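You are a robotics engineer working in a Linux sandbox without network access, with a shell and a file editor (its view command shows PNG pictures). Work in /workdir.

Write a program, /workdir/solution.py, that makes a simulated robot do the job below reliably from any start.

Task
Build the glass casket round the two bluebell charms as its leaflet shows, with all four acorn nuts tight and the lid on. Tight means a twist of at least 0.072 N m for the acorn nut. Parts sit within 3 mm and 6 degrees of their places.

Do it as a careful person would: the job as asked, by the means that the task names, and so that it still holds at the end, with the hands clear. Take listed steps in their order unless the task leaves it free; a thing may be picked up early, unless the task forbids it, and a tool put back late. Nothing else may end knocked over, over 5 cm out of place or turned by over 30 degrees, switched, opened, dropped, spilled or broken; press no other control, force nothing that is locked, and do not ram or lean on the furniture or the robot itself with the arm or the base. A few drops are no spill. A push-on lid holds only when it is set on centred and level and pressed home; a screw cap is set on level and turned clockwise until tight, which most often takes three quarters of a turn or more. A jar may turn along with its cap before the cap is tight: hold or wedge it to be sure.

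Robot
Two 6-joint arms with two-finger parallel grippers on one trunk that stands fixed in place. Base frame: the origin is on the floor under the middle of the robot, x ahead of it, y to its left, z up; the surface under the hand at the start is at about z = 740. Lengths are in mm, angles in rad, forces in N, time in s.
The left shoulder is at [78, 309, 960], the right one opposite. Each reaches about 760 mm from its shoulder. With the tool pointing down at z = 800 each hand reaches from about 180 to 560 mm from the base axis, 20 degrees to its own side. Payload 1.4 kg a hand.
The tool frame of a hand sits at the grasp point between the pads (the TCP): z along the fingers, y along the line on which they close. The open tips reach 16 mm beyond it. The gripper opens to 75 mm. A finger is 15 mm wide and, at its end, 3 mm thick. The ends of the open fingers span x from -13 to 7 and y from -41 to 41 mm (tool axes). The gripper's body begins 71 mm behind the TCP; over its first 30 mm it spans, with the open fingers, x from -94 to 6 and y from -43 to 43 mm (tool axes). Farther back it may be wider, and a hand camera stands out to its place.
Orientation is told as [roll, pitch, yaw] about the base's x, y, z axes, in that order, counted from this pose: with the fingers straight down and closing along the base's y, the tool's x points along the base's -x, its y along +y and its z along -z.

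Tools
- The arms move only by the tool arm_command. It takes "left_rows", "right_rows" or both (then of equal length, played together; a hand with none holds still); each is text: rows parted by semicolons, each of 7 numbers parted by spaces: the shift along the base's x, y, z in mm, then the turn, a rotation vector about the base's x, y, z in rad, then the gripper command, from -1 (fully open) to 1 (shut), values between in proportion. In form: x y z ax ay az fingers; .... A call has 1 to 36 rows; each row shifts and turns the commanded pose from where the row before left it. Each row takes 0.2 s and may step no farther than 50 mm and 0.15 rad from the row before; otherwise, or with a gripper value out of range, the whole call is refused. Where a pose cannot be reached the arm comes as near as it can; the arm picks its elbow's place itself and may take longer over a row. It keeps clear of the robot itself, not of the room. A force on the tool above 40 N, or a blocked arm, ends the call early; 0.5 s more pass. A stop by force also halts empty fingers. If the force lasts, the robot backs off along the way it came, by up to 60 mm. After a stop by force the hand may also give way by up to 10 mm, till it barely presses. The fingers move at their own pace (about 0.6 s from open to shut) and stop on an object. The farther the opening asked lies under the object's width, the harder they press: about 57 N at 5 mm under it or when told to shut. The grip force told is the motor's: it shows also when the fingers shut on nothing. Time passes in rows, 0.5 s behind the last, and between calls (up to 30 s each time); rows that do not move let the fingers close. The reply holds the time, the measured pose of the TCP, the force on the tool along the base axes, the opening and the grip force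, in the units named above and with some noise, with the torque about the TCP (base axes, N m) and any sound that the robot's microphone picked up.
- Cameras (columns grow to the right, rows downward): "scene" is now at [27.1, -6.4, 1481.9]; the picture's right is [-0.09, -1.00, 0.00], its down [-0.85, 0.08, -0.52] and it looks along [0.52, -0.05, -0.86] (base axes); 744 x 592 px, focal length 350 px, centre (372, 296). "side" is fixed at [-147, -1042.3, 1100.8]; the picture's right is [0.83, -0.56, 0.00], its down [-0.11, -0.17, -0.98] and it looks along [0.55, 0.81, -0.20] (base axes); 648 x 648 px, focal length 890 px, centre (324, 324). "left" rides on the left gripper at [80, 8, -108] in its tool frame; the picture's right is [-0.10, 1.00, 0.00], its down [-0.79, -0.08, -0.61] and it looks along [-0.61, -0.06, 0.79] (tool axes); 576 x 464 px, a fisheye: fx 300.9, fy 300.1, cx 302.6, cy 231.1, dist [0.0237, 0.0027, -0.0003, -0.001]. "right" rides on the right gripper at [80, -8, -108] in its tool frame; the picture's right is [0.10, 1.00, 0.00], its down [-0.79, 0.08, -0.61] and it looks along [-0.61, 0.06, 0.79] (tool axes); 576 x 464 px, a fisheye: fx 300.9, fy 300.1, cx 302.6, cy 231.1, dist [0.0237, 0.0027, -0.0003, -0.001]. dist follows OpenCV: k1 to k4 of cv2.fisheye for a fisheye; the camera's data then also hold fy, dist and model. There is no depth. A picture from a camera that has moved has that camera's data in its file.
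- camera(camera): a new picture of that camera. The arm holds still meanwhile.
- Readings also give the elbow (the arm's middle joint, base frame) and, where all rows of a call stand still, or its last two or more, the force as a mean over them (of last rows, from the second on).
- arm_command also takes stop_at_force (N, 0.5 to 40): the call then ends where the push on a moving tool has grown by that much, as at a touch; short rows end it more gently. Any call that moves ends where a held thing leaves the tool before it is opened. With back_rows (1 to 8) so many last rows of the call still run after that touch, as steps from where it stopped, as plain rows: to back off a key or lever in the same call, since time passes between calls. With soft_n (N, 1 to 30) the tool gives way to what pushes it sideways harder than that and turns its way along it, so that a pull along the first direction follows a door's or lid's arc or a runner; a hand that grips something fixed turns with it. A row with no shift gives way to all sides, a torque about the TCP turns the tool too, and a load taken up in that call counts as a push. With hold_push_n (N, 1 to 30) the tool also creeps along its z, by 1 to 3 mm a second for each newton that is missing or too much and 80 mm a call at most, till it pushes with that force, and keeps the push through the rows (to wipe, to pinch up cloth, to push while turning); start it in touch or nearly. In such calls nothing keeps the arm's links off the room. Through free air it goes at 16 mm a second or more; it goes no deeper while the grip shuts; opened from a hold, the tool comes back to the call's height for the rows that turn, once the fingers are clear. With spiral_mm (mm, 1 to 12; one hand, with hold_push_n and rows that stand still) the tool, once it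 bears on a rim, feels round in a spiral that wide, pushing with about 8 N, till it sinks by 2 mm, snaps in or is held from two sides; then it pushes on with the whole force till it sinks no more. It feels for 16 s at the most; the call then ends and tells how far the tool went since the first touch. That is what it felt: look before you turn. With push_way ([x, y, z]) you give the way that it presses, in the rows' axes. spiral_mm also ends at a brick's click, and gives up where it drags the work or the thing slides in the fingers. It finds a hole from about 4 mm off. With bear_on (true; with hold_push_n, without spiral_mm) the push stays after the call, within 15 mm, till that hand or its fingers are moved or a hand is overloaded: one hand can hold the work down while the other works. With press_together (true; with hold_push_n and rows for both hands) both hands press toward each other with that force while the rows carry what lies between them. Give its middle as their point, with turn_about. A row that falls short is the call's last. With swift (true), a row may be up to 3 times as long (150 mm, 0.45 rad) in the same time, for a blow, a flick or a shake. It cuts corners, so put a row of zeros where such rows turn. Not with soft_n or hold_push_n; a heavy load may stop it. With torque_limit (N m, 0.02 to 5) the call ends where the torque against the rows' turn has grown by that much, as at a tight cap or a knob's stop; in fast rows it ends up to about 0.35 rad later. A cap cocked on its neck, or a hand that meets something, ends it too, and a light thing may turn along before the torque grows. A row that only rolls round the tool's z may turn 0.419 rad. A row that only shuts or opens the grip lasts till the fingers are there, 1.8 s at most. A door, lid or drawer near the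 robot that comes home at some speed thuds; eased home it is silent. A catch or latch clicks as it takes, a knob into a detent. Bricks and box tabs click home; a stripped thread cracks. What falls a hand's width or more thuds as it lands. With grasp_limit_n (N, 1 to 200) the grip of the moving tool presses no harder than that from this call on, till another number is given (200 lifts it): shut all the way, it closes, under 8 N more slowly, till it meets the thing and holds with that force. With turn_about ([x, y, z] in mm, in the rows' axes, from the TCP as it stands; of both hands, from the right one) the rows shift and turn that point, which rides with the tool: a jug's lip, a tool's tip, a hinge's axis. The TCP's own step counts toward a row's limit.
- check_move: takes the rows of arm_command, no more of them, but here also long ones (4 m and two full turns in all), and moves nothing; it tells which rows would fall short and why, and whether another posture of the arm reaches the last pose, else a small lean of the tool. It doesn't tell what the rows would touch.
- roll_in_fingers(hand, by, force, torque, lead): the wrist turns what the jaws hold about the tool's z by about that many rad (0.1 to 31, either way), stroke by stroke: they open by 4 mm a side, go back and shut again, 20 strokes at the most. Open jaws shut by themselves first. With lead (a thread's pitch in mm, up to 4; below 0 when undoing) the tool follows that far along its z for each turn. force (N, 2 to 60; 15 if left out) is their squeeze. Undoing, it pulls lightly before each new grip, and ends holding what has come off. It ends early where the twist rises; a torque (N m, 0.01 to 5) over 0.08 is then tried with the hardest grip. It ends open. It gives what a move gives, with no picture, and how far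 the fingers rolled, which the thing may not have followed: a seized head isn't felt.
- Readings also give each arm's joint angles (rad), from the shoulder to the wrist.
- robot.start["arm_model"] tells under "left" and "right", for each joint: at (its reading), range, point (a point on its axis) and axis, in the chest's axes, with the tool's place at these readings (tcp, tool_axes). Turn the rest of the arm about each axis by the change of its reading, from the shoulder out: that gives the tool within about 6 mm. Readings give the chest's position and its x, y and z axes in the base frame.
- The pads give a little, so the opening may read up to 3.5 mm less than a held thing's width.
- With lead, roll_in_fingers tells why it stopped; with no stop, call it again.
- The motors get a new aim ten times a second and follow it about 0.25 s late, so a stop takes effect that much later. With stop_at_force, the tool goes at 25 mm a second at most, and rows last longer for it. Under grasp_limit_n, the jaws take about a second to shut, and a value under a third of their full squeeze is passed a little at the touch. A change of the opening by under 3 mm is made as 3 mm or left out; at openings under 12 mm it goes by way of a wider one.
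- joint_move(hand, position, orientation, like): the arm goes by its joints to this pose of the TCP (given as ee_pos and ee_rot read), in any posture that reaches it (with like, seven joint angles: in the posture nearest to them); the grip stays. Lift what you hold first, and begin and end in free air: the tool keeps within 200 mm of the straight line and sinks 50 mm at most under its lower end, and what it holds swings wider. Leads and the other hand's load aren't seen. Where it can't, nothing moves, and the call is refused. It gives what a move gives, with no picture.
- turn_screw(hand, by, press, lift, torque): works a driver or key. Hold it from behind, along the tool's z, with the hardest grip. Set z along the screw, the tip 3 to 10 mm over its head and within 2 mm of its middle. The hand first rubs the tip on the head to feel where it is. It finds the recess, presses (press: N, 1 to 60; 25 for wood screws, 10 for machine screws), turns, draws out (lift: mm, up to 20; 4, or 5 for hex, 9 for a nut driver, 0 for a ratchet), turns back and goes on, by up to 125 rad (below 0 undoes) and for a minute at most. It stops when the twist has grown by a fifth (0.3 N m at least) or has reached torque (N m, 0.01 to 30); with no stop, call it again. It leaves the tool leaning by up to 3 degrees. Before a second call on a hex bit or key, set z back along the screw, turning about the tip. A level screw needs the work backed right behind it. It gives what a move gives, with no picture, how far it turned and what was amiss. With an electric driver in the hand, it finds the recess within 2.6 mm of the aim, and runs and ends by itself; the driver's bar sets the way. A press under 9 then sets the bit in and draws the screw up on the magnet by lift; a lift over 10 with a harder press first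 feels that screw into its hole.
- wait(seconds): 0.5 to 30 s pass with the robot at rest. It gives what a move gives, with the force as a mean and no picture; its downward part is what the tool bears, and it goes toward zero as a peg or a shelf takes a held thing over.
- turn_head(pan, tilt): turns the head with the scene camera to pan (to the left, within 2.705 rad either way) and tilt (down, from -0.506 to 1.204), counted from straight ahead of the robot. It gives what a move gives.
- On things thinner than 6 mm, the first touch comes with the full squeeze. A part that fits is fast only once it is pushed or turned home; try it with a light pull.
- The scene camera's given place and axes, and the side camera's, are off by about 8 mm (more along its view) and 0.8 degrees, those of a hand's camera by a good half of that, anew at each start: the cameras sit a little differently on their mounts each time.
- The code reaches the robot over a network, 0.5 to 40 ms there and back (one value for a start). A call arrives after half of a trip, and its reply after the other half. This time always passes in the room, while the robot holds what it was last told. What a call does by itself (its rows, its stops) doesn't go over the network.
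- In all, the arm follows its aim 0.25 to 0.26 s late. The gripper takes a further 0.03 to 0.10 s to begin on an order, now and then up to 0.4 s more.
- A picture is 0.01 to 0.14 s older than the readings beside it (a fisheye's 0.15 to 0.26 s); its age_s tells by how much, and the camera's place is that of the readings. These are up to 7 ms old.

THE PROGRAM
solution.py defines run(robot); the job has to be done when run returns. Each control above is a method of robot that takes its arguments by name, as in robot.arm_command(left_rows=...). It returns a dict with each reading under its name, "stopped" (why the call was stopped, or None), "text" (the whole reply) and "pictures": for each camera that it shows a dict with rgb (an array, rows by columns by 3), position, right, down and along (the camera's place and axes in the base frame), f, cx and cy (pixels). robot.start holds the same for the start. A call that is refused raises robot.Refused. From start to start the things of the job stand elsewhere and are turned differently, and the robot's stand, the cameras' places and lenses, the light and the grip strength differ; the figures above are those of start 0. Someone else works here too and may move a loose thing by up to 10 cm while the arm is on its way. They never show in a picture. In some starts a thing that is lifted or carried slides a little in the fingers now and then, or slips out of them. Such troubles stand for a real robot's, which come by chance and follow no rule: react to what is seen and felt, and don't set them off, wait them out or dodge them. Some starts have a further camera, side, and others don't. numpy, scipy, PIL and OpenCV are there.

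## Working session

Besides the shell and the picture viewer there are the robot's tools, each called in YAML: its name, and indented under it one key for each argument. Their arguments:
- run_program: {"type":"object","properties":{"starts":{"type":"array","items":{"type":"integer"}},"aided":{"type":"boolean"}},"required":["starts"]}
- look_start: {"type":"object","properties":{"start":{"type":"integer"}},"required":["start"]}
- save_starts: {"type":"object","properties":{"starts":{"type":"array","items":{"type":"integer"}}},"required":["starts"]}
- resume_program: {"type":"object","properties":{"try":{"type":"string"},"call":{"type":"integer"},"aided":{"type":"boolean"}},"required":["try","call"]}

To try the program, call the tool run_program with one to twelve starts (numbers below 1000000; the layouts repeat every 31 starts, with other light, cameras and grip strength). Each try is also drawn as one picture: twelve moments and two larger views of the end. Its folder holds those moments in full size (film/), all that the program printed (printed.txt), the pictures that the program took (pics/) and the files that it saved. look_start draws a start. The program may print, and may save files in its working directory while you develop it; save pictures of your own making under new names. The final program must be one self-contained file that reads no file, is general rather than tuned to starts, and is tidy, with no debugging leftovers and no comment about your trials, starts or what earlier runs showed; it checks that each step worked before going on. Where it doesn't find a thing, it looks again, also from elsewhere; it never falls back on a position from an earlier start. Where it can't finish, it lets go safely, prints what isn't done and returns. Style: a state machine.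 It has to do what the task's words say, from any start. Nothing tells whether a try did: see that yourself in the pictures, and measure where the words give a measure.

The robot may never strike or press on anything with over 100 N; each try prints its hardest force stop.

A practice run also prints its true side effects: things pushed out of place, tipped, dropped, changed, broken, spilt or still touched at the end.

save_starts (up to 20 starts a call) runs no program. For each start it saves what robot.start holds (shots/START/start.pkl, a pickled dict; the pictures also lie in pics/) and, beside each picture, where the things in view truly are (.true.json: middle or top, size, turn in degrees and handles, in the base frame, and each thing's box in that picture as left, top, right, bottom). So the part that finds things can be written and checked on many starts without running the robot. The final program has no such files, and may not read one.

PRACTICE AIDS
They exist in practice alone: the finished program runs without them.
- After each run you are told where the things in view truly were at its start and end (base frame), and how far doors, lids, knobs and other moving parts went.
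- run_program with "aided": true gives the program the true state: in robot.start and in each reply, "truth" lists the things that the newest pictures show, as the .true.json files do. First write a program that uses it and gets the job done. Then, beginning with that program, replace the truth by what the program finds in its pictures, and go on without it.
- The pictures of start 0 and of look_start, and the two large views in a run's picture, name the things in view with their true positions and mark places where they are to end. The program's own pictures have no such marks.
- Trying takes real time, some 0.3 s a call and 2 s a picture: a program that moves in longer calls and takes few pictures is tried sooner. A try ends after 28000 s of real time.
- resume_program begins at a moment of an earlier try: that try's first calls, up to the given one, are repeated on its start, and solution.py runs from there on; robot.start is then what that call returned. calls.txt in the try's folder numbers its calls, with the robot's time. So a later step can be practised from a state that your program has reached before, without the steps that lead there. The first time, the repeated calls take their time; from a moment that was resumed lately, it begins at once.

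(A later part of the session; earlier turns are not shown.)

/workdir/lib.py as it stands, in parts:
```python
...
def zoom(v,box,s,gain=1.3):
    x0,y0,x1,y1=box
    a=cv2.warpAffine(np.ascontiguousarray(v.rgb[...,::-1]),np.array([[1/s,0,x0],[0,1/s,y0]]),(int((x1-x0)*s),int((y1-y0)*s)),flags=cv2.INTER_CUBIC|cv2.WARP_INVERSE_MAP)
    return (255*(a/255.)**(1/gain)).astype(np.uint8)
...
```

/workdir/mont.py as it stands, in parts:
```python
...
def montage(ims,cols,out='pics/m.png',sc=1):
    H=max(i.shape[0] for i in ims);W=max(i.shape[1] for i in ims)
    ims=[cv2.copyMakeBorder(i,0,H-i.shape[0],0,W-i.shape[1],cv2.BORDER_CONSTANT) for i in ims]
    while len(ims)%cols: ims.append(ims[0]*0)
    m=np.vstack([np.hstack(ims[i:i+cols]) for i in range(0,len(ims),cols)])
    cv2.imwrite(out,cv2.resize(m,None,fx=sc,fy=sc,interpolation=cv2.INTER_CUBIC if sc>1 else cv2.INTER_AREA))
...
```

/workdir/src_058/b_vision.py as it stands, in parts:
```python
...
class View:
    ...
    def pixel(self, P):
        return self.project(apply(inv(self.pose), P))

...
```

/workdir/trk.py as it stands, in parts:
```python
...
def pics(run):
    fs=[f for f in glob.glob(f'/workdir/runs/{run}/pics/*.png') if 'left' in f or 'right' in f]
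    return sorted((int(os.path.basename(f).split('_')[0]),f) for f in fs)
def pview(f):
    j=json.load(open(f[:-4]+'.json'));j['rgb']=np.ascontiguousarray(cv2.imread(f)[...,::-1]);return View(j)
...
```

View /workdir/pics/m.png

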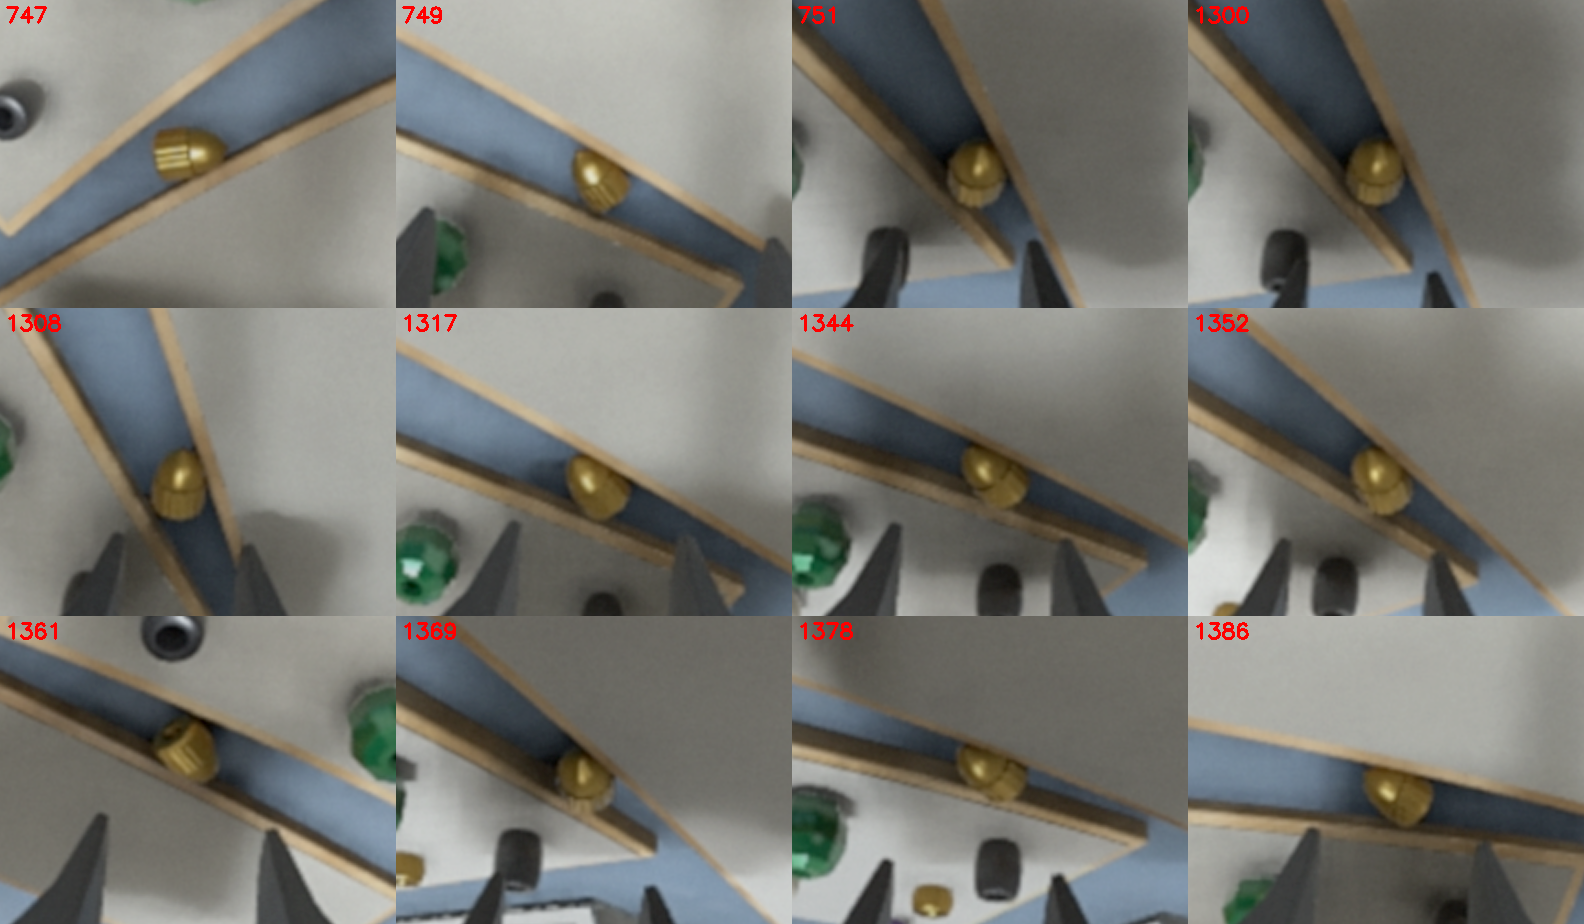

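```bash
cd /workdir; cat src/i_reach.py
```

```text
# ---------------------------------------------------------------- things beyond reach

def hook_pose(place, direction, bar, aside, pitch, margin):
    """Pose of the rim round a place, with one bar on the table `margin` beyond it and the rest pitched up."""
    inner, half = (31, 51) if bar % 2 else (51, 31)
    edge = flat(*place[:2], TABLE + 0.5, direction) @ shift(margin + 13, aside * (half - margin))
    return edge @ pose(ry(pitch)) @ shift(-inner - 13) @ pose(rz(-bar * np.pi / 2))


class Gatherer(Worker):
    """Brings into reach what lies too far: small things with the rim as a rake, panes by sliding their rack."""

    rack_home = None

    def free(self, thing):
        """Makes a thing that cannot be picked up as it lies easier to get at."""
        loose = [other for other in self.scene.all("cushion", "lid", *SMALL) if other is not thing and self.carrier(other) is None]
        for other in sorted(loose, key=lambda other: norm(other.place - thing.place))[:3]:
            if pick_cost(self, other) < np.inf and pick_cost(self, thing, [other]) < pick_cost(self, thing) - 5:
                return self.put_aside(other)
        thing.studied = False
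        shoving = self.plan_shove(thing) if thing.kind == "nut" else None
        if shoving is not None:
            self.haul(thing, shoving)
            self.study(thing)
        elif thing.kind in SMALL and self.carrier(self.scene.one("rim")) is None:
            self.rake(thing)
        else:
            raise Trouble("the %s cannot be reached" % thing.kind)

    def uncover(self, lid):
        """Tips the lid toward the table's middle and lays it down elsewhere, for what may lie on it or under it."""
        start = lid.pose
        chosen = plan(self, lid, [(T, cost + max(120 - norm((T - start)[:2, 3]), 0) / 2) for T, cost in self.resting_poses(lid)])
        if chosen is None:
            return
        arm, ways = self.fetch(lid, chosen), []
        for turn, half in zip(QUARTERS, (56, 36, 56, 36)):
            edge = start @ flat(0, 0, 0, turn) @ shift(half)
            tipped = shift(z=14) @ edge @ pose(ry(0.85)) @ inv(edge) @ start @ inv(arm.hold)
            run_out = self.scene.inside(apply(edge, [(150, 0, 0)]))[0]
            if run_out > 0 and arm.spare(tipped) > 8 and arm.room(tipped) > 4:
                ways.append((run_out, tipped))
        if ways:
            level = arm.pose
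            arm.glide(max(ways, key=lambda way: way[0])[1], hold=6)
            arm.glide(level)
        self.set_down(arm, chosen.target)
        self.doubt_around(start[:3, 3])

    def plan_shove(self, nut):
        """A plan that slides a nut away from what it lies against, or None."""
        now, targets = self.scene.free_around(nut.middle[None], [nut])[0], []
        for length, angle in itertools.product((12, 22, 35), np.arange(12) * np.pi / 6):
            step = length * rz(angle)[:, 0]
            room = self.scene.free_around(nut.middle + np.outer((0.3, 0.6, 1), step), [nut])
            if 0 < now < 14 and room.min() > now and room[-1] > now + 4:
                targets.append((shift(*step) @ nut.pose, length / 10 + max(24 - room[-1], 0)))
        return plan(self, nut, targets, edge_grips(nut)) if targets else None

    def free_run(self, arm, thing, direction):
        """The places through which a small thing can be drawn in that direction."""
        radius = 18 if thing.kind == "charm" else 10
        ignore = self.scene.all(*SMALL) + self.scene.all("nut board") * bool(thing.corners()[:, 2].max() > TABLE + 17)
        run = thing.middle + np.outer(np.arange(0, 161, 8), rz(direction)[:, 0])
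        room = self.scene.free_around(run, ignore)
        stop = (room < min(radius + 4, room[0] - 1)) | (np.array([arm.distance(p) for p in run]) < 570)
        return run[:np.r_[stop, True].argmax()]

    def rake_path(self, arm, grip, thing, start, run):
        """The rim's poses while it draws a thing along the run, as far as rim and hand stay clear."""
        skin, small, path, lift = Thing("rim", None).skin(), self.scene.all("rim", *SMALL), [], 0
        highest = 10 if thing.corners()[:, 2].max() > TABLE + 17 else 1.5
        for place in run:
            T = shift(*(place - run[0])) @ start
            while self.scene.clearance(apply(shift(z=lift) @ T, skin), small, table=False) < 1 and lift <= highest:
                lift += 1
            T = shift(z=lift) @ T
            hand = placed(arm.side, T @ grip.pose, hand_points(13))
            if lift > highest or self.scene.clearance(hand, small, table=False) < 1.5 or arm.spare(T @ grip.pose) < 8:
                break
            path.append(T)
        return path

    def plan_rake(self, thing):
        """The best way to drop the rim over a thing and draw it nearer: a plan, and the rim's path."""
        rim, arm, radius = self.scene.one("rim"), self.nearest_arm(thing.middle), 17 if thing.kind == "charm" else 9
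        outward, skin, starts = arm.azimuth(thing.middle), rim.skin(), []
        for grip in rake_grips(rim):
            T = rim.pose @ grip.pose
            cost = grip.cost + failure_cost(arm, grip, rim) + reach_cost(arm, T)
            cost += room_cost(arm, T, grip.opening, rim, self.scene.all("rim board"))
            bars = [bar for bar in range(4) if rz(bar * np.pi / 2)[:, 0] @ grip.pose[:3, 3] < 0 and cost < np.inf]
            for bar, turn, aside, pitch, margin in itertools.product(
                    bars, np.arange(-48, 49, 8) * DEG, (-1, 0, 1), np.arange(0, 19, 3) * DEG, (3.5, 6, 10)):
                start = hook_pose(thing.middle, outward + turn, bar, aside, pitch, radius + margin)
                total = cost + reach_cost(arm, start @ grip.pose) * 1.5 + 25 / margin + 10 * pitch
                if total < np.inf and all(apply(start @ grip.pose, points)[:, 2].min() > TABLE + gap
                                          for points, gap in ((BULK_POINTS, 7), (TIP_CORNERS, -1.1))):
                    starts.append((total, grip, start, outward + turn, margin))
        runs = {k: self.free_run(arm, thing, outward + np.pi + k * 8 * DEG) for k in range(-7, 8)}
        chosen, route, least = None, None, np.inf
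        for cost, grip, start, direction, margin in sorted(starts, key=lambda entry: entry[0]):
            if cost >= least:
                break
            landing = apply(start, skin)
            room = min(self.scene.clearance(landing, [rim, thing], table=False),
                       self.scene.clearance(landing, self.scene.all("rim", "nut board", "rim board", *SMALL), table=False) - 4)
            if room < 1:
                continue
            cost += max(4 - room, 0) + 4 * (thing.distance(landing).min() < 1)
            for k, run in runs.items():
                askew = abs(outward + k * 8 * DEG - direction)
                if askew > 25 * DEG or len(run) < 4 or cost + 8 * askew + max(arm.distance(run[-1]) - 610, 0) / 3 >= least:
                    continue
                path = self.rake_path(arm, grip, thing, start, run)
                end = run[max(len(path) - 2, 0)]
                total = cost + 8 * askew + max(arm.distance(end) - 610, 0) / 3
                if len(path) > 3 and total < least:
                    chosen, route, least = Plan(arm, grip, start, total), (path, end), total
        return chosen, route

    def rake(self, thing):
        rim = self.scene.one("rim")
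        chosen, route = self.plan_rake(thing)
        if chosen is None:
            raise Trouble("the %s cannot be raked" % thing.kind)
        path, end = route
        arm = self.fetch(rim, chosen)
        arm.travel(above(arm, path[0] @ inv(arm.hold), 30))
        self.check_hold(arm, arm.look(), 2)
        goals = [T @ inv(arm.hold) for T in path]
        if arm.spare(goals[0]) < 4:
            goals = [T @ chosen.grip.pose for T in path]
        arm.settle(shift(z=15) @ goals[0], (1.5, 1.5, 3), 1.0 * DEG, 5)
        say('   rake over', dif(goals[0], arm.pose), arm.spare(goals[0]))
        press_down(arm, goals[0], 0, beyond=3)
        say('   rake down', dif(goals[0], arm.pose))
        for goal in goals[1:]:
            if arm.glide(shift(z=-1.5) @ goal, hold=0):
                break
        say('   rake end', dif(goals[-1], arm.pose))
        arm.nudge(4 * unit(path[0][:3, 3] - path[-1][:3, 3]), hold=0)
        arm.rise(35)
        thing.put(shift(*(end - thing.middle)) @ thing.pose)
        self.doubt_around(thing.place)
        self.set_down(arm, arm.origin)
        self.study(thing)

    def slide_cost(self, thing, T, ignore=()):
        """What speaks against sliding the rack or the casket to a pose."""
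        step, footprint = between(thing.pose, T), np.array(frame(*thing.solids[0, 1, :2], 4, 16))
        way, ignore = [moved(thing.pose, step * u) for u in np.linspace(0, 1, 7)[1:]], [thing, *thing.parts, *ignore]
        now = self.scene.clearance(apply(thing.pose, footprint), ignore, table=False)
        room = self.scene.clearance(np.vstack([apply(A, footprint) for A in way]), ignore, table=False)
        if room < min(4, now - 1) or self.scene.inside([T[:3, 3]])[0] < 0.85 * thing.solids[0, 1, :2].min():
            return np.inf
        return max(15 - room, 0) / 3 + max(-self.scene.inside(apply(T, footprint)).min(), 0) / 8

    def plan_rack(self):
        """A plan that slides the rack to where the panes that are left can be picked up."""
        rack, targets, least = self.scene.one("rack"), [], np.inf
        pane = max(rack.parts, key=lambda pane: self.nearest_arm(pane.place).distance(pane.place))
        steps = itertools.product(range(-180, 21, 10), range(-150, 151, 15), [0], [0], [0], np.arange(-48, 49, 12) * DEG)
        for cost, step in sorted(((norm(step[:2]) / 12 + 8 * abs(step[5]), step) for step in steps)):
            T = moved(rack.pose, np.array(step))
            there = T @ rack.parts[pane]
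            arm = self.nearest_arm(there[:3, 3])
            if cost < least + 3 and arm.distance(there[:3, 3]) < 625:
                cost += min(grip.cost + 2 * reach_cost(arm, there @ grip.pose) for grip in grips(pane))
                cost += self.slide_cost(rack, T) if cost < least + 3 else np.inf
                if cost < np.inf:
                    targets.append((T, cost))
                    least = min(least, cost)
        chosen = plan(self, rack, targets, rail_grips())
        if chosen is None:
            inward = self.nearest_arm(rack.place).azimuth(rack.place) + np.pi
            targets = [shift(*45 * rz(inward + a)[:, 0]) @ rack.pose for a in (0, 0.3, -0.3, 0.6, -0.6)]
            chosen = plan(self, rack, [(T, self.slide_cost(rack, T) + k) for k, T in enumerate(targets)],
                          [grip for lean in (8, -8) for grip in rail_grips(lean * DEG)])
        return chosen

    def plan_rack_home(self):
        rack = self.scene.one("rack")
        step = between(self.rack_home, rack.pose)
        targets = [moved(self.rack_home, step * (*[min(left / norm(step[:3]), 1)] * 3, 0, 0, 0)) for left in (0, 12, 24, 34)]
        return plan(self, rack, [(T, 2 * k + min(self.slide_cost(rack, T), 50)) for k, T in enumerate(targets)], rail_grips())

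    def haul(self, thing, chosen):
        """Takes hold of a thing, slides it over the table and lets go."""
        arm = self.take_hold(thing, chosen)
        if thing.kind == "rack" and self.rack_home is None:
            self.rack_home = thing.pose
        arm.relax(3)
        start, arm.sliding = arm.pose, True
        step = between(start, chosen.target @ inv(arm.hold))
        count = int(max(norm(step[:3]) / 15, abs(step[5]) / 0.1)) + 1
        for u in np.r_[np.arange(1, count + 1) / count, 1]:
            if arm.glide(moved(start, step * u), pace=5, hold=0) or norm(arm.aim[:3, 3] - arm.reading[:3, 3]) > 18:
                break
        say('   slid', dif(moved(start, step), arm.pose), arm.force)
        release(arm, chosen.grip.opening, 65)

    def drag(self, thing, chosen):
        """Slides the rack or the casket, and finds it again."""
        if chosen is None:
            raise Trouble("no way to slide the " + thing.kind)
        self.haul(thing, chosen)
        thing.put(flat(*thing.place[:2], TABLE, heading(thing.pose)))
        self.look_again(chosen.arm, thing)
```

```bash
cd /workdir; grep -n "def gripper_solids" -B14 -A32 src/c_shapes.py; sed -n 1,125p src/e_scene.py
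```

```text
133-
134-def open_gripper_shape(side):
135-    shape = Shape()
136-    for s in (1, -1):
137-        inner, outer = ((edge + (0, 37.5, 0)) * (1, s * side, 1) for edge in (FINGER_INNER, FINGER_OUTER))
138-        for i, count in enumerate((4, 10) if s > 0 else (4, 10, 8)):
139-            shape.line(inner[i], inner[i + 1], count, 2)
140-        for i, count in enumerate((12, 8, 8, 4) if s > 0 else (12, 8, 8)):
141-            shape.line(outer[i], outer[i + 1], count, 2)
142-    shape.line((7.35, 10 * side, -63.8), (7.35, 26 * side, -63.8), 8, 0)
143-    shape.line((-0.22, -16 * side, -70.31), (-0.22, 0, -70.31), 8, 0)
144-    return shape
145-
146-
147:def gripper_solids(gap):
148-    """Convex pieces that cover the gripper as its own camera sees it."""
149-    tip = np.vstack([FINGER_INNER[:3], FINGER_OUTER[:2], (6.8, 0.5, -11.6), (-28, 1, -11.6)])
150-    root = np.vstack([FINGER_OUTER[1:], tip[-2:], FINGER_INNER[3], (6.8, 3, -72), (-94, 3, -66), (6.8, 26, -72)])
151-    fingers = [(piece + (0, gap / 2, 0)) * (1, s, 1) for s in (1, -1) for piece in (tip, root)]
152-    return fingers + [box_corners((-60, -43, -110), (8, 43, -63))]
153-
154-
155-def gripper_points():
156-    """Points on one finger (shut, at y > 0) and on the rest of the hand, for keeping clear of things."""
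157-    finger = []
158-    for z in (16, 13, 10, 6, 2, -3, -8, -14, -20, -27, -34, -42, -50, -58, -66):
159-        rear = np.interp(-z, (-16, -2, 34, 50, 62), (-4.5, -17, -50, -72, -94))
160-        thick = np.interp(-z, (-16, 12, 30, 50, 64), (2.8, 7.7, 15.4, 23.6, 26))
161-        xs = np.linspace(rear, 6.8, int((6.8 - rear) / 6) + 2)
162-        finger += [(x, y, z) for x in xs for y in (0.2, thick)]
163-        finger += [(x, y, z) for x in (rear, 6.8) for y in np.arange(5, thick - 2, 6)]
164-    body = list(itertools.product(np.linspace(-94, 7, 9), np.linspace(-43, 43, 8), (-71,)))
165-    body += itertools.product((-94, -44, 7), (-43, 0, 43), (-86, -101))
166-    body += [(-44 + 33 * np.cos(a), 33 * np.sin(a), z) for a in np.arange(8) * np.pi / 4 for z in (-130, -170, -210)]
167-    camera = [p for p in itertools.product(np.linspace(-22, 22, 6), np.linspace(-14, 14, 5), (-24, -15, -7, 2))
168-              if abs(p[0]) == 22 or abs(p[1]) == 14 or p[2] == 2]
169-    return np.array(finger), np.vstack([body, np.array(camera) @ ry(-0.658).T[[1, 0, 2]] + (80, 0, -108)])
170-
171-
172-FINGER_POINTS, BODY_POINTS = gripper_points()
173-BULK_POINTS = np.vstack([BODY_POINTS, FINGER_POINTS[FINGER_POINTS[:, 2] < -30]])
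174-
175-
176-WRIST_POINTS = np.array(list(itertools.product((60, 100), (-30, 30), (-30, 45))) + list(itertools.product((-40, 40), (-40, 40), (45, 110))))
177-
178-
179-def placed(side, T, points):


# ---------------------------------------------------------------- what is on the table

def centred(x, y, low, high):
    return (-x, -y, low), (x, y, high)


def patch(x, y, z, pitch=12.0):
    return [(a, b, z) for a in np.linspace(-x, x, int(2 * x / pitch) + 2) for b in np.linspace(-y, y, int(2 * y / pitch) + 2)]


def frame(x, y, z, pitch=10.0):
    return [p for p in patch(x, y, z, pitch) if abs(p[0]) == x or abs(p[1]) == y]


def pane_shape(half):
    shape = Shape()
    add_pane(shape, half)
    return shape


SHAPES = {"base": base_shape(), "rim": rim_shape(), "lid": lid_shape(), "cushion": cushion_shape(),
          "disc": disc_shape(), "bail": add_bail(Shape()), "charm": add_bail(disc_shape()),
          "nut": nut_shape(), "walled base": base_shape((0, 1, 2, 10, 11)), "rack": rack_shape((0, 0, 0, 0)),
          "nut board": Convex(np.array(frame(135, 35, 0) + frame(135, 35, BOARD))),
          "long pane": pane_shape(54), "short pane": pane_shape(34)}
SOLIDS = {
    "base": [centred(65, 45, 0, FLOOR)] + [((x - 6, y - 6, 0), (x + 6, y + 6, POST_TOP)) for x, y in STUDS]
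    + [((x - 2, y - 2, 0), (x + 2, y + 2, STUD_TOP)) for x, y in STUDS],
    "rim": [((-64, y - 6.5, 0), (64, y + 6.5, RIM_THICK)) for y in (-37.5, 37.5)]
    + [((x - 6.5, -44, 0), (x + 6.5, 44, RIM_THICK)) for x in (-57.5, 57.5)],
    "lid": [centred(56, 36, 0, 10), centred(7, 7, 0, 26)],
    "cushion": [centred(49, 29, 0, 12)],
    "charm": [centred(16.5, 7, 0, 8), centred(7, 16.5, 0, 8), centred(13, 13, 0, 11), ((0, -5, 2), (35, 5, 7))],
    "nut": [centred(6, 6, 0, 14), centred(3, 3, 0, 18)],
    "rack": [centred(65, 95, 0, BOARD)] + [((-29, y - 8, 0), (29, y + 8, 20)) for y in (-72, -24, 24, 72)],
    "long pane": [centred(54, 1.5, 0, PANE_HEIGHT)],
    "short pane": [centred(34, 1.5, 0, PANE_HEIGHT)],
    "rim board": [centred(70, 50, 0, BOARD)] + [((x - 4, -46, 0), (x + 4, 46, RIM_REST)) for x in (-36, 36)],
    "nut board": [centred(135, 35, 0, BOARD)],
    "bead board": [centred(85, 75, 0, BOARD), centred(62, 62, 0, 30), ((-70, -330, 0), (70, -110, 70)), ((-90, -520, 0), (90, -330, 140))],
    "leaflet": [((z * LEAFLET_LEAN - 3, -214, 0), (200, 214, z + 20)) for z in range(0, 260, 20)],
    "wall": [((15, -900, 0), (300, 900, 900))],
    "slab": [((-200, -445, 810), (155, 445, 890))],
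    "guard": [((-200, -460, 795), (172, 460, 900))],
}


class Thing:
    def __init__(self, kind, T):
        self.anchor, self.groove, self.seat, self.parts, self.views = None, None, None, {}, []
        self.seated, self.doubtful, self.misses, self.drags, self.failures = False, False, 0, 0, []
        self.become(kind, T)

    def become(self, kind, T):
        self.kind, self.pose, self.solids, self.studied = kind, T, np.array(SOLIDS[kind], float), False

    @property
    def shape(self):
        if not self.parts:
            return SHAPES[self.kind]
        walled = any(part.kind == "rim" for part in self.parts)
        shape = Shape().join(SHAPES["walled base" if walled else self.kind], np.eye(4))
        for part, seat in self.parts.items():
            shape.join(part.shape, seat, edges=part.kind == "rim" and part.seated or self.kind == "rack")
        return shape

    def put(self, T):
        """Sets the pose of the thing and of the parts that it carries."""
        self.pose = T
        for part, seat in self.parts.items():
            part.pose = T @ seat

    @property
    def middle(self):
        return apply(self.pose, self.solids[0].mean(0))

    def corners(self):
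        return apply(self.pose, box_corners(self.solids[:, 0].min(0), self.solids[:, 1].max(0)))

    def bodies(self, first=0):
        return [apply(self.pose, box_corners(low, high)) for low, high in self.solids[first:]]

    @property
    def place(self):
        return self.pose[:3, 3]

    def distance(self, points):
        """How far each point is outside the thing."""
        local = apply(inv(self.pose), points)[:, None]
        outside = np.maximum(self.solids[:, 0] - local, local - self.solids[:, 1])
        return (norm(np.maximum(outside, 0), axis=2) + np.minimum(outside.max(2), 0)).min(1)

    def skin(self, pitch=9.0):
        """Points all over the thing's boxes, in its own frame."""
        grids = [itertools.product(*(np.linspace(a, b, int((b - a) / pitch) + 2) for a, b in zip(low, high)))
                 for low, high in self.solids]
        return np.array([point for grid in grids for point in grid])


class Scene:
    def __init__(self):
        self.things, self.outline = [], None

    def add(self, kind, T):
        self.things.append(Thing(kind, T))
        return self.things[-1]

    def all(self, *kinds):
        return [thing for thing in self.things if thing.kind in kinds]

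    def one(self, kind):
        return self.all(kind)[0]

    def inside(self, points):
        """How far points are from the table's edge, inward."""
        return np.array([cv2.pointPolygonTest(self.outline, (float(p[0]), float(p[1])), True) for p in points])

    def free_around(self, points, ignore=()):
        """For points on the table, the distance to the nearest thing or edge."""
        points = np.c_[points[:, :2], np.full(len(points), TABLE + 4)]
        return np.min([self.inside(points)] + [thing.distance(points) for thing in self.things if thing not in ignore], axis=0)

    def clearance(self, points, ignore=(), table=True):
```

```bash
cd /workdir; sed -n 125,296p src/e_scene.py; cat dev/dbg.py; cat build.py; cat dev/exp.py
```

```text
    def clearance(self, points, ignore=(), table=True):
        """The least distance of the points from the things and the table."""
        least = min(points[:, 2].min() - TABLE, 40) if table else 40
        for thing in self.things:
            if thing in ignore:
                continue
            corners = thing.corners()
            near = points[((points > corners.min(0) - least) & (points < corners.max(0) + least)).all(1)]
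            if len(near):
                least = min(least, thing.distance(near).min())
            if least <= 0:
                break
        return least


# ---------------------------------------------------------------- moving among the things

SPARE = 18.0


class Hand(Arm):
    """An arm that knows the scene and what it holds."""

    def __init__(self, rig, name):
        super().__init__(rig, name)
        self.scene, self.held, self.hold, self.least_gap = rig.scene, None, None, 0.0
        self.parked = self.busy = False

    def send(self, aims, hold=2, **options):
        stopped = super().send(aims, hold, **options)
        if self.held is not None:
            self.held.put(self.pose @ self.hold)
            thing, slipped = self.held, "left the tool" in (stopped or "")
            if slipped:
                super().send([], hold=4)
            if self.gap < self.least_gap:
                self.held = None
                thing.put(flat(*thing.place[:2], TABLE, heading(thing.pose)))
                raise Lost(thing, "slipped out of the fingers")
            if slipped:
                raise Lost(thing, "has shifted in the fingers")
        return stopped

    def points(self, gap=None):
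        points = hand_points(self.gap if gap is None else gap)
        return points if self.held is None else np.vstack([points, apply(self.hold, self.held.skin())])

    def room(self, T, gap=None, ignore=(), table=True):
        return self.scene.clearance(placed(self.side, T, self.points(gap)), (*ignore, self.held), table)

    def way_room(self, poses):
        """The least clearance, from the things and the other arm, on the way that `swing` takes through the poses."""
        points, least, other = self.points(), 40, self.rig.other(self)
        neighbour = None if other.parked else cKDTree(limb(other.side, other.pose))
        joints = [inverse(self.side, T)[0] for T in poses]
        for q0, q1 in zip(joints, joints[1:]):
            for u in np.linspace(0, 1, int(abs(q1 - q0).max() / 0.04) + 3):
                T = forward(self.side, q0 + (q1 - q0) * u)
                least = min(least, self.scene.clearance(placed(self.side, T, points), [self.held]))
                if neighbour is not None:
                    least = min(least, neighbour.query(limb(self.side, T))[0].min() - 18)
                if least < 0:
                    return least
        return least

    def within_reach(self, T, spare=SPARE):
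        """The pose, drawn toward the shoulder and with the fingers swung outward as far as it has to be."""
        inward = -np.r_[unit(T[:2, 3] - shoulder(self.side)[:2]), 0]
        for _ in range(60):
            q, reach = self.solve(T)
            if reach < spare:
                T = shift(*3 * inward) @ T
            elif 1000 * (JOINT_HIGH[3] - 0.06 - q[3] + self.errors[3]) < spare:
                T = moved(T, np.r_[inward, np.cross(UP, inward) * DEG])
            else:
                break
        return T

    def raised(self, T, level, inward):
        rise = max(level - apply(T, self.points())[:, 2].min(), 0)
        back = unit(shoulder(self.side)[:2] - T[:2, 3]) * np.clip(self.distance(T[:3, 3]) - 280, 0, inward)
        return self.within_reach(shift(*back, rise) @ T) if rise or inward else T

    def travel(self, goal):
        """Goes to a pose, over the things where the direct way is not clear."""
        other = self.rig.other(self)
        if not other.parked and not other.busy:
            other.park()
        self.parked = False
        self._route(goal)

    def ways_to(self, goal):
        """Ways to a pose, from low to high, each with the clearance that it lacks."""
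        start = self.pose
        if norm(between(start, goal)[:3]) < 60 and self.way_room([start, goal]) >= min(20, self.room(start), self.room(goal)) - 1.5:
            yield 0, [goal]
        for level, inward in [(level, 0) for level in range(750, 961, 30)] + [(870, 80), (930, 80), (900, 160)]:
            aloft = [self.raised(T, level, inward) for T in (start, goal)]
            lack = max(20 - self.way_room(aloft), *(min(20, self.room(T)) - 1.5 - self.way_room([T, high])
                                                    for T, high in zip((start, goal), aloft)))
            yield lack + 100 * (min(self.spare(T) for T in aloft) < -30), aloft + [goal]

    def way_to(self, goal):
        alone, tight = self.rig.other(self).parked, []
        for lack, way in self.ways_to(goal):
            if lack > 0:
                tight.insert(0, (lack, way))
            elif alone or not self.barred(way):
                return way
        tight.sort(key=lambda entry: entry[0])
        for lack, way in tight:
            if lack < tight[0][0] + 5 and (alone or not self.barred(way)):
                return way
        raise Trouble("the %s arm finds no way past the other one" % self.name)

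    def _route(self, goal):
        for _ in range(2):
            way = self.way_to(goal)
            if not self.aim_known and self.room(self.pose) < 12 and len(way) > 1:
                self.glide(way[0], pace=20, hold=0)
            if self.room(self.pose) >= 12:
                self.regain_aim()
            stopped = self.swing([T for T in way if T is goal or norm(between(self.pose, T)) > 3], pace=36 if self.held is None else 24)
            if stopped:
                raise Trouble("the %s arm was stopped: %s" % (self.name, stopped))
            miss = between(self.pose, goal)
            if norm(miss[:3]) < 25 and norm(miss[3:]) < 8 * DEG:
                return
            say('   SHORT', dif(self.pose, goal), self.rig.reply['text'][:300])
        raise Trouble("the %s hand does not get to its place" % self.name)

    @property
    def home(self):
        return hand_pose((200, 500 * self.side, 1000), 0.95 * self.side)

    def park(self):
        """Takes the hand out of the way; the other one first, where that bars its way."""
        other = self.rig.other(self)
        try:
            self._route(self.home)
        except Trouble:
            if other.parked or other.held is not None:
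                raise
            other._route(other.home)
            other.parked = True
            self._route(self.home)
        self.parked = True

    def viewpoint(self, target, turn=0.0, tilt=0.0, lean=0.0, distance=90.0, aside=(15, 0)):
        """A clear pose within reach, near the one asked for, from which the camera sees the target."""
        for more_tilt, more_distance in sorted(itertools.product(np.arange(0, 0.9, 0.1), range(0, 160, 15)),
                                               key=lambda more: more[0] * 150 + more[1]):
            for less_turn in (1, 0.7, 0.4, 0):
                T = hand_pose((0, 0, 0), self.azimuth(target) + turn * less_turn, tilt + more_tilt, lean)
                T[:3, 3] = target - T[:3, :3] @ (*aside, distance + more_distance)
                if self.spare(T) > SPARE and self.distance(T[:3, 3]) > 170 and self.room(T) > 20:
                    return T
        raise Trouble("the %s hand finds no place to look from" % self.name)

    def overlook(self, target, turn):
        """A clear pose from which the camera looks down on a small thing, steeply and from near by. With its cost."""
        choices = []
        for pitch, roll, ahead, distance in itertools.product(
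                np.arange(-0.3, 1.1, 0.1), np.sign(turn) * np.arange(0.4, 2, 0.3), (-30, 0, 40, 80), (55, 75, 100, 140, 190)):
            R = rz(self.azimuth(target)) @ ry(-pitch) @ rz(roll) @ DOWN
            T = pose(R, target - R @ (ahead, 0, distance))
            line = target - apply(T, self.mount[:3, 3])
            slope = np.arccos(-unit(line)[2])
            cost = norm(line) + 150 * abs(slope - 0.45) + 20 * abs(roll - turn) + 30 * abs(pitch) + 0.2 * abs(ahead)
            choices.append((cost + 100 * (ahead < 0 and distance < 140), T))
        return next(((cost, T) for cost, T in sorted(choices, key=lambda choice: choice[0])
                     if self.spare(T) > SPARE and self.distance(T[:3, 3]) > 150 and self.room(T, 75) > 20), (np.inf, None))
import pickle, time, traceback, io, base64, zlib
np.set_printoptions(precision=2, suppress=True, linewidth=170)
LOG=[]
CALLS=[0]
def say(*a): print('[%d]'%CALLS[0],*[np.round(x,2) if isinstance(x,(float,np.floating)) else x for x in a])
def show(T): return '(%.1f %.1f %.1f yaw %.1f slant %.1f)'%(*T[:3,3],heading(T)/DEG,slant(T)/DEG)
def dif(A,B):
    e=between(A,B);return '(%.2f %.2f %.2f | %.2f %.2f %.2f)'%(*e[:3],*e[3:]/DEG)
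class Spy:
    def __init__(s,r): s.r=r; s.start=r.start; s.Refused=r.Refused; s.last_truth=None; s.see(r.start)
    def see(s,rep):
        if rep.get('truth'): s.last_truth=rep['truth']
    def __getattr__(s,n):
        def f(**k):
            CALLS[0]+=1
            rep=getattr(s.r,n)(**k); s.see(rep)
            if rep.get('stopped'): say('STOP',n,rep['stopped'])
            if 'sound' in rep.get('text','') or 'hear' in rep.get('text',''): say('SOUND',[l for l in rep['text'].split('\n') if 'sound' in l or 'hear' in l])
            return rep
        return f
_look=Arm.look
def look(self,*a,**k):
    v=_look(self,*a,**k); v.index=CALLS[0]
    LOG.append(dict(index=v.index,arm=self.name,q=v.q,slack=v.slack,gap=v.gap,pose=v.pose,tool=self.pose,mount=self.mount,errors=self.errors.copy(),lens={k:x for k,x in v.picture.items()},
        things=[(t.kind,t.pose.copy()) for t in self.scene.things],hold=self.hold,truth=self.rig.robot.last_truth))
    LOG[-1]['lens']['rgb']=cv2.imencode('.png',v.rgb)[1]
    return v
Arm.look=look
def dump(): pickle.dump(LOG,open('log.pkl','wb'))
class _P(pickle.Pickler):
    def persistent_id(s,o):
        if isinstance(o,type) and globals().get(o.__name__) is o: return o.__name__
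        if isinstance(o,Spy): return '!robot'
        if isinstance(o,View): return ('!view',{k:v for k,v in o.picture.items() if k!='rgb'},cv2.imencode('.png',o.hidden)[1].tobytes())
def checkpoint(name,obj):
    f=io.BytesIO();_P(f).dump((CALLS[0],obj));open('ck_%s.pkl'%name,'wb').write(f.getvalue());say('CHECKPOINT',name)
def blank(lens,h):
    h=cv2.imdecode(np.frombuffer(h,np.uint8),0);v=View({**lens,'rgb':np.zeros(h.shape+(3,),np.uint8)});v.hidden=h;return v
def restore(robot,data=None):
    class U(pickle.Unpickler):
        def persistent_load(s,i): return robot if i=='!robot' else None if i=='!none' else blank(*i[1:]) if type(i) is tuple else globals()[i]
    CALLS[0],obj=U(io.BytesIO(data or zlib.decompress(base64.b64decode(RESUME[min(RESUME,key=lambda t:abs(t-robot.start['time']))])))).load()
    w=obj[0];old=w.__dict__.pop('seated',[])
    for t in w.scene.things: t.__dict__.setdefault('seated',t in old);t.__dict__.setdefault('failures',[]);t.__dict__.setdefault('drags',0)
    for a in w.arms: a.__dict__.setdefault('rows_played',999)
    if not w.scene.all('guard'): w.scene.add('guard',np.eye(4))
    w.__dict__.setdefault('uncoverings',0);w.__dict__.setdefault('forgotten',[]);w.__dict__.setdefault('vain_searches',0);w.__dict__.setdefault('comebacks',0);w.__dict__.setdefault('bad_sites',[]);w.__dict__.setdefault('usual_cost',4)
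    for t in w.scene.things: t.__dict__.setdefault('seat',w.base.parts.get(t));t.__dict__.setdefault('doubtful',False)
    upgrade_arms(w)
    return obj
def upgrade_arms(w):
    if len(w.left.errors)==25: return
    for a in w.arms:
        a.errors=np.r_[a.errors,np.zeros(6)];a.middle=np.array([400.,300*a.side,950]);_,points,axes=chain(a.side,inverse(a.side,hand_pose(a.middle,0))[0]);a.trim=np.cross(axes,points-a.middle).T
    if w.sightings:
        old=np.array(w.anchors)[:,:3].copy()
        for _ in range(3): w._solve()
        T=rigid_match(old,np.array(w.anchors)[:,:3])
        for t in w.scene.things+[w.site]*bool(w.site):
            if t.kind not in('slab','guard'): t.pose=T@t.pose
        w.head_error=T@w.head_error;w.scene.outline=apply(T,np.c_[w.scene.outline,0*w.scene.outline[:,0]])[:,:2].astype(np.float32)
def truth_of(robot,name): return [t for t in robot.last_truth if t['name']==name]
def truth_survey(rig):
    robot=rig.robot;sc=rig.scene
    for a in rig.arms: a.swing([hand_pose((230,470*a.side,970),.7*a.side)]);a.parked=True
    rig.call('turn_head',pan=0,tilt=.95);robot.camera(camera='scene')
    for n,k,z in(('casket base','base',740),('casket rim','rim',757),('casket lid','lid',740),('velvet cushion','cushion',740),('casket rim','rim board',740),('acorn board','nut board',740)):
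        for t in truth_of(robot,n): sc.add(k,flat(*t['centre'][:2],z,(t['yaw']+90*(k=='nut board'))*DEG))
    ps=sorted(truth_of(robot,'long pane')+truth_of(robot,'short pane'),key=lambda t:t['centre'][0])
    c=np.mean([t['centre'] for t in ps],0);R=sc.add('rack',flat(*c[:2],740,ps[0]['yaw']*DEG))
    for k,t in enumerate(ps): R.parts[sc.add(t['name'],R.pose@shift(0,(k-1.5)*48,8))]=shift(0,(k-1.5)*48,8)
    for t in truth_of(robot,'bluebell charm'):
        T=flat(*t['centre'][:2],t['centre'][2]-6,t['yaw']*DEG+np.pi/2);sc.add('charm',T)
    for t in truth_of(robot,'acorn nut'):
        sc.add('nut',shift(*t['centre'])@pose(rz(t['yaw']*DEG)@rx(t['tilt']*DEG))@shift(z=-9))
def guarded(f):
    def run(robot):
        t0=time.time()
        try: f(Spy(robot))
        except Exception: print(traceback.format_exc()[-600:])
        finally: dump();say('real time',time.time()-t0)
    return run
MOVES=[]
_send=Arm.send
def send(self,aims,hold=2,**o):
    q0=self.q;r=_send(self,aims,hold,**o)
    MOVES.append(dict(call=CALLS[0],arm=self.name,known=self.aim_known,q0=q0,q=self.q,qa=inverse(self.side,self.aim)[0],n=len(aims),hold=hold,force=self.force,pose=self.pose,gap=self.gap,opt=o));return r
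Arm.send=send
_dump=dump
def dump(): _dump();pickle.dump(MOVES,open('moves.pkl','wb'))
_sight=sight
def sight(rig,view,thing,*a,**k):
    old=thing.pose;an=thing.anchor;r=_sight(rig,view,thing,*a,**k)
    if not QUIET or not r: say('sight',view.arm.name,thing.kind,r,dif(old,thing.pose),an,thing.anchor)
    return r
QUIET=False
_say=say
DETAIL=[]
def say(*a):
    line='[%d] '%CALLS[0]+' '.join(str(np.round(x,2) if isinstance(x,(float,np.floating)) else x) for x in a)
    DETAIL.append(line)
    if not QUIET: print(line)
def tell(*a): say(*a);QUIET and print(DETAIL[-1])
_dump2=dump
def dump(): _dump2();open('detail.txt','w').write('\n'.join(DETAIL)+'\n')
def sight(rig,view,thing,*a,**k):
    old=thing.pose;an=thing.anchor;r=_sight(rig,view,thing,*a,**k);say('sight',view.arm.name,thing.kind,r,dif(old,thing.pose),an,thing.anchor);return r
import sys,glob,base64,zlib,pickle,pickletools,os
src=''.join(open(f).read() for f in sorted(glob.glob('/workdir/src/*.py')))
extra='';res={}
for n in sys.argv[1:]:
    if n.endswith('.pkl'):
        d=open(n,'rb').read();call=next(a for op,a,_ in pickletools.genops(d) if op.name.startswith('BININT'))
        t=[float(l.split()[1]) for l in open(os.path.dirname(n)+'/calls.txt') if l.split()[0]==str(call)][0]
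        res[t]=base64.b64encode(zlib.compress(d));print(os.path.dirname(n).split('/')[-1],'call',call,'time',t)
    elif '=' in n: extra+='\n'+n+'\n'
    else: extra+='\n\n'+open('/workdir/dev/'+n+'.py').read()
if res: extra+='\nRESUME=%r\n'%res
open('/workdir/solution.py','w').write(src+extra)
compile(src+extra,'solution.py','exec')
def start_nut(self,arm,stud):
    yaws=self.stroke_range(arm,stud)[1:]
    global press_down
    press_down=lambda *a,**k:0
    for k in range(16):
        goal=self.on_stud(np.array([(-40,20,40,-20)[k%4],(30,-30)[k//4%2]]),yaws[0],12)
        arm.rise(10);arm.travel(shift(z=THREAD+28)@goal)
        arm.glide(shift(z=THREAD+13)@goal,pace=6,hold=1);arm.relax()
        arm.settle(shift(z=THREAD+12)@goal,(.5,.5,1.5),.8/90,8)
        n=len(DETAIL);self.ease_on(arm,goal)
        tell(' '.join(l.split('(')[1].split('|')[0]+'|' for l in DETAIL[n:] if 'ease' in l))
    raise SystemExit
Fastener.start_nut=start_nut
```

```bash
cd /workdir; grep -n "JOINT_LOW" src/a_geometry.py | head -3; grep -n "def hand_pose" -A6 src/a_geometry.py; python3 - <<'EOF'
from trk import *
P=dict(pics('059_start228'))
ims=[]
for i in (246,279,349,892,1083,1218):
    v=pview(P[i]);uv=v.pixel(np.array([371,25,765.]))
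    a=zoom(v,(uv[0]-150,uv[1]-110,uv[0]+150,uv[1]+110),1.75);cv2.putText(a,str(i),(5,22),0,.7,(0,0,255),2);ims.append(a)
montage(ims,3)
EOF
```

```text
133:JOINT_LOW = np.array([-2.583, -1.535, 0.035, -1.535, 0.035, -2.059])
126:def hand_pose(p, yaw, tilt=0.0, lean=0.0):
127-    """Tool pose; tilt swings the fingers away from the camera, lean to the side."""
128-    return pose(rz(yaw) @ ry(-tilt) @ rx(lean) @ DOWN, p)
129-
130-
131-# ---------------------------------------------------------------- arm kinematics
132-
```

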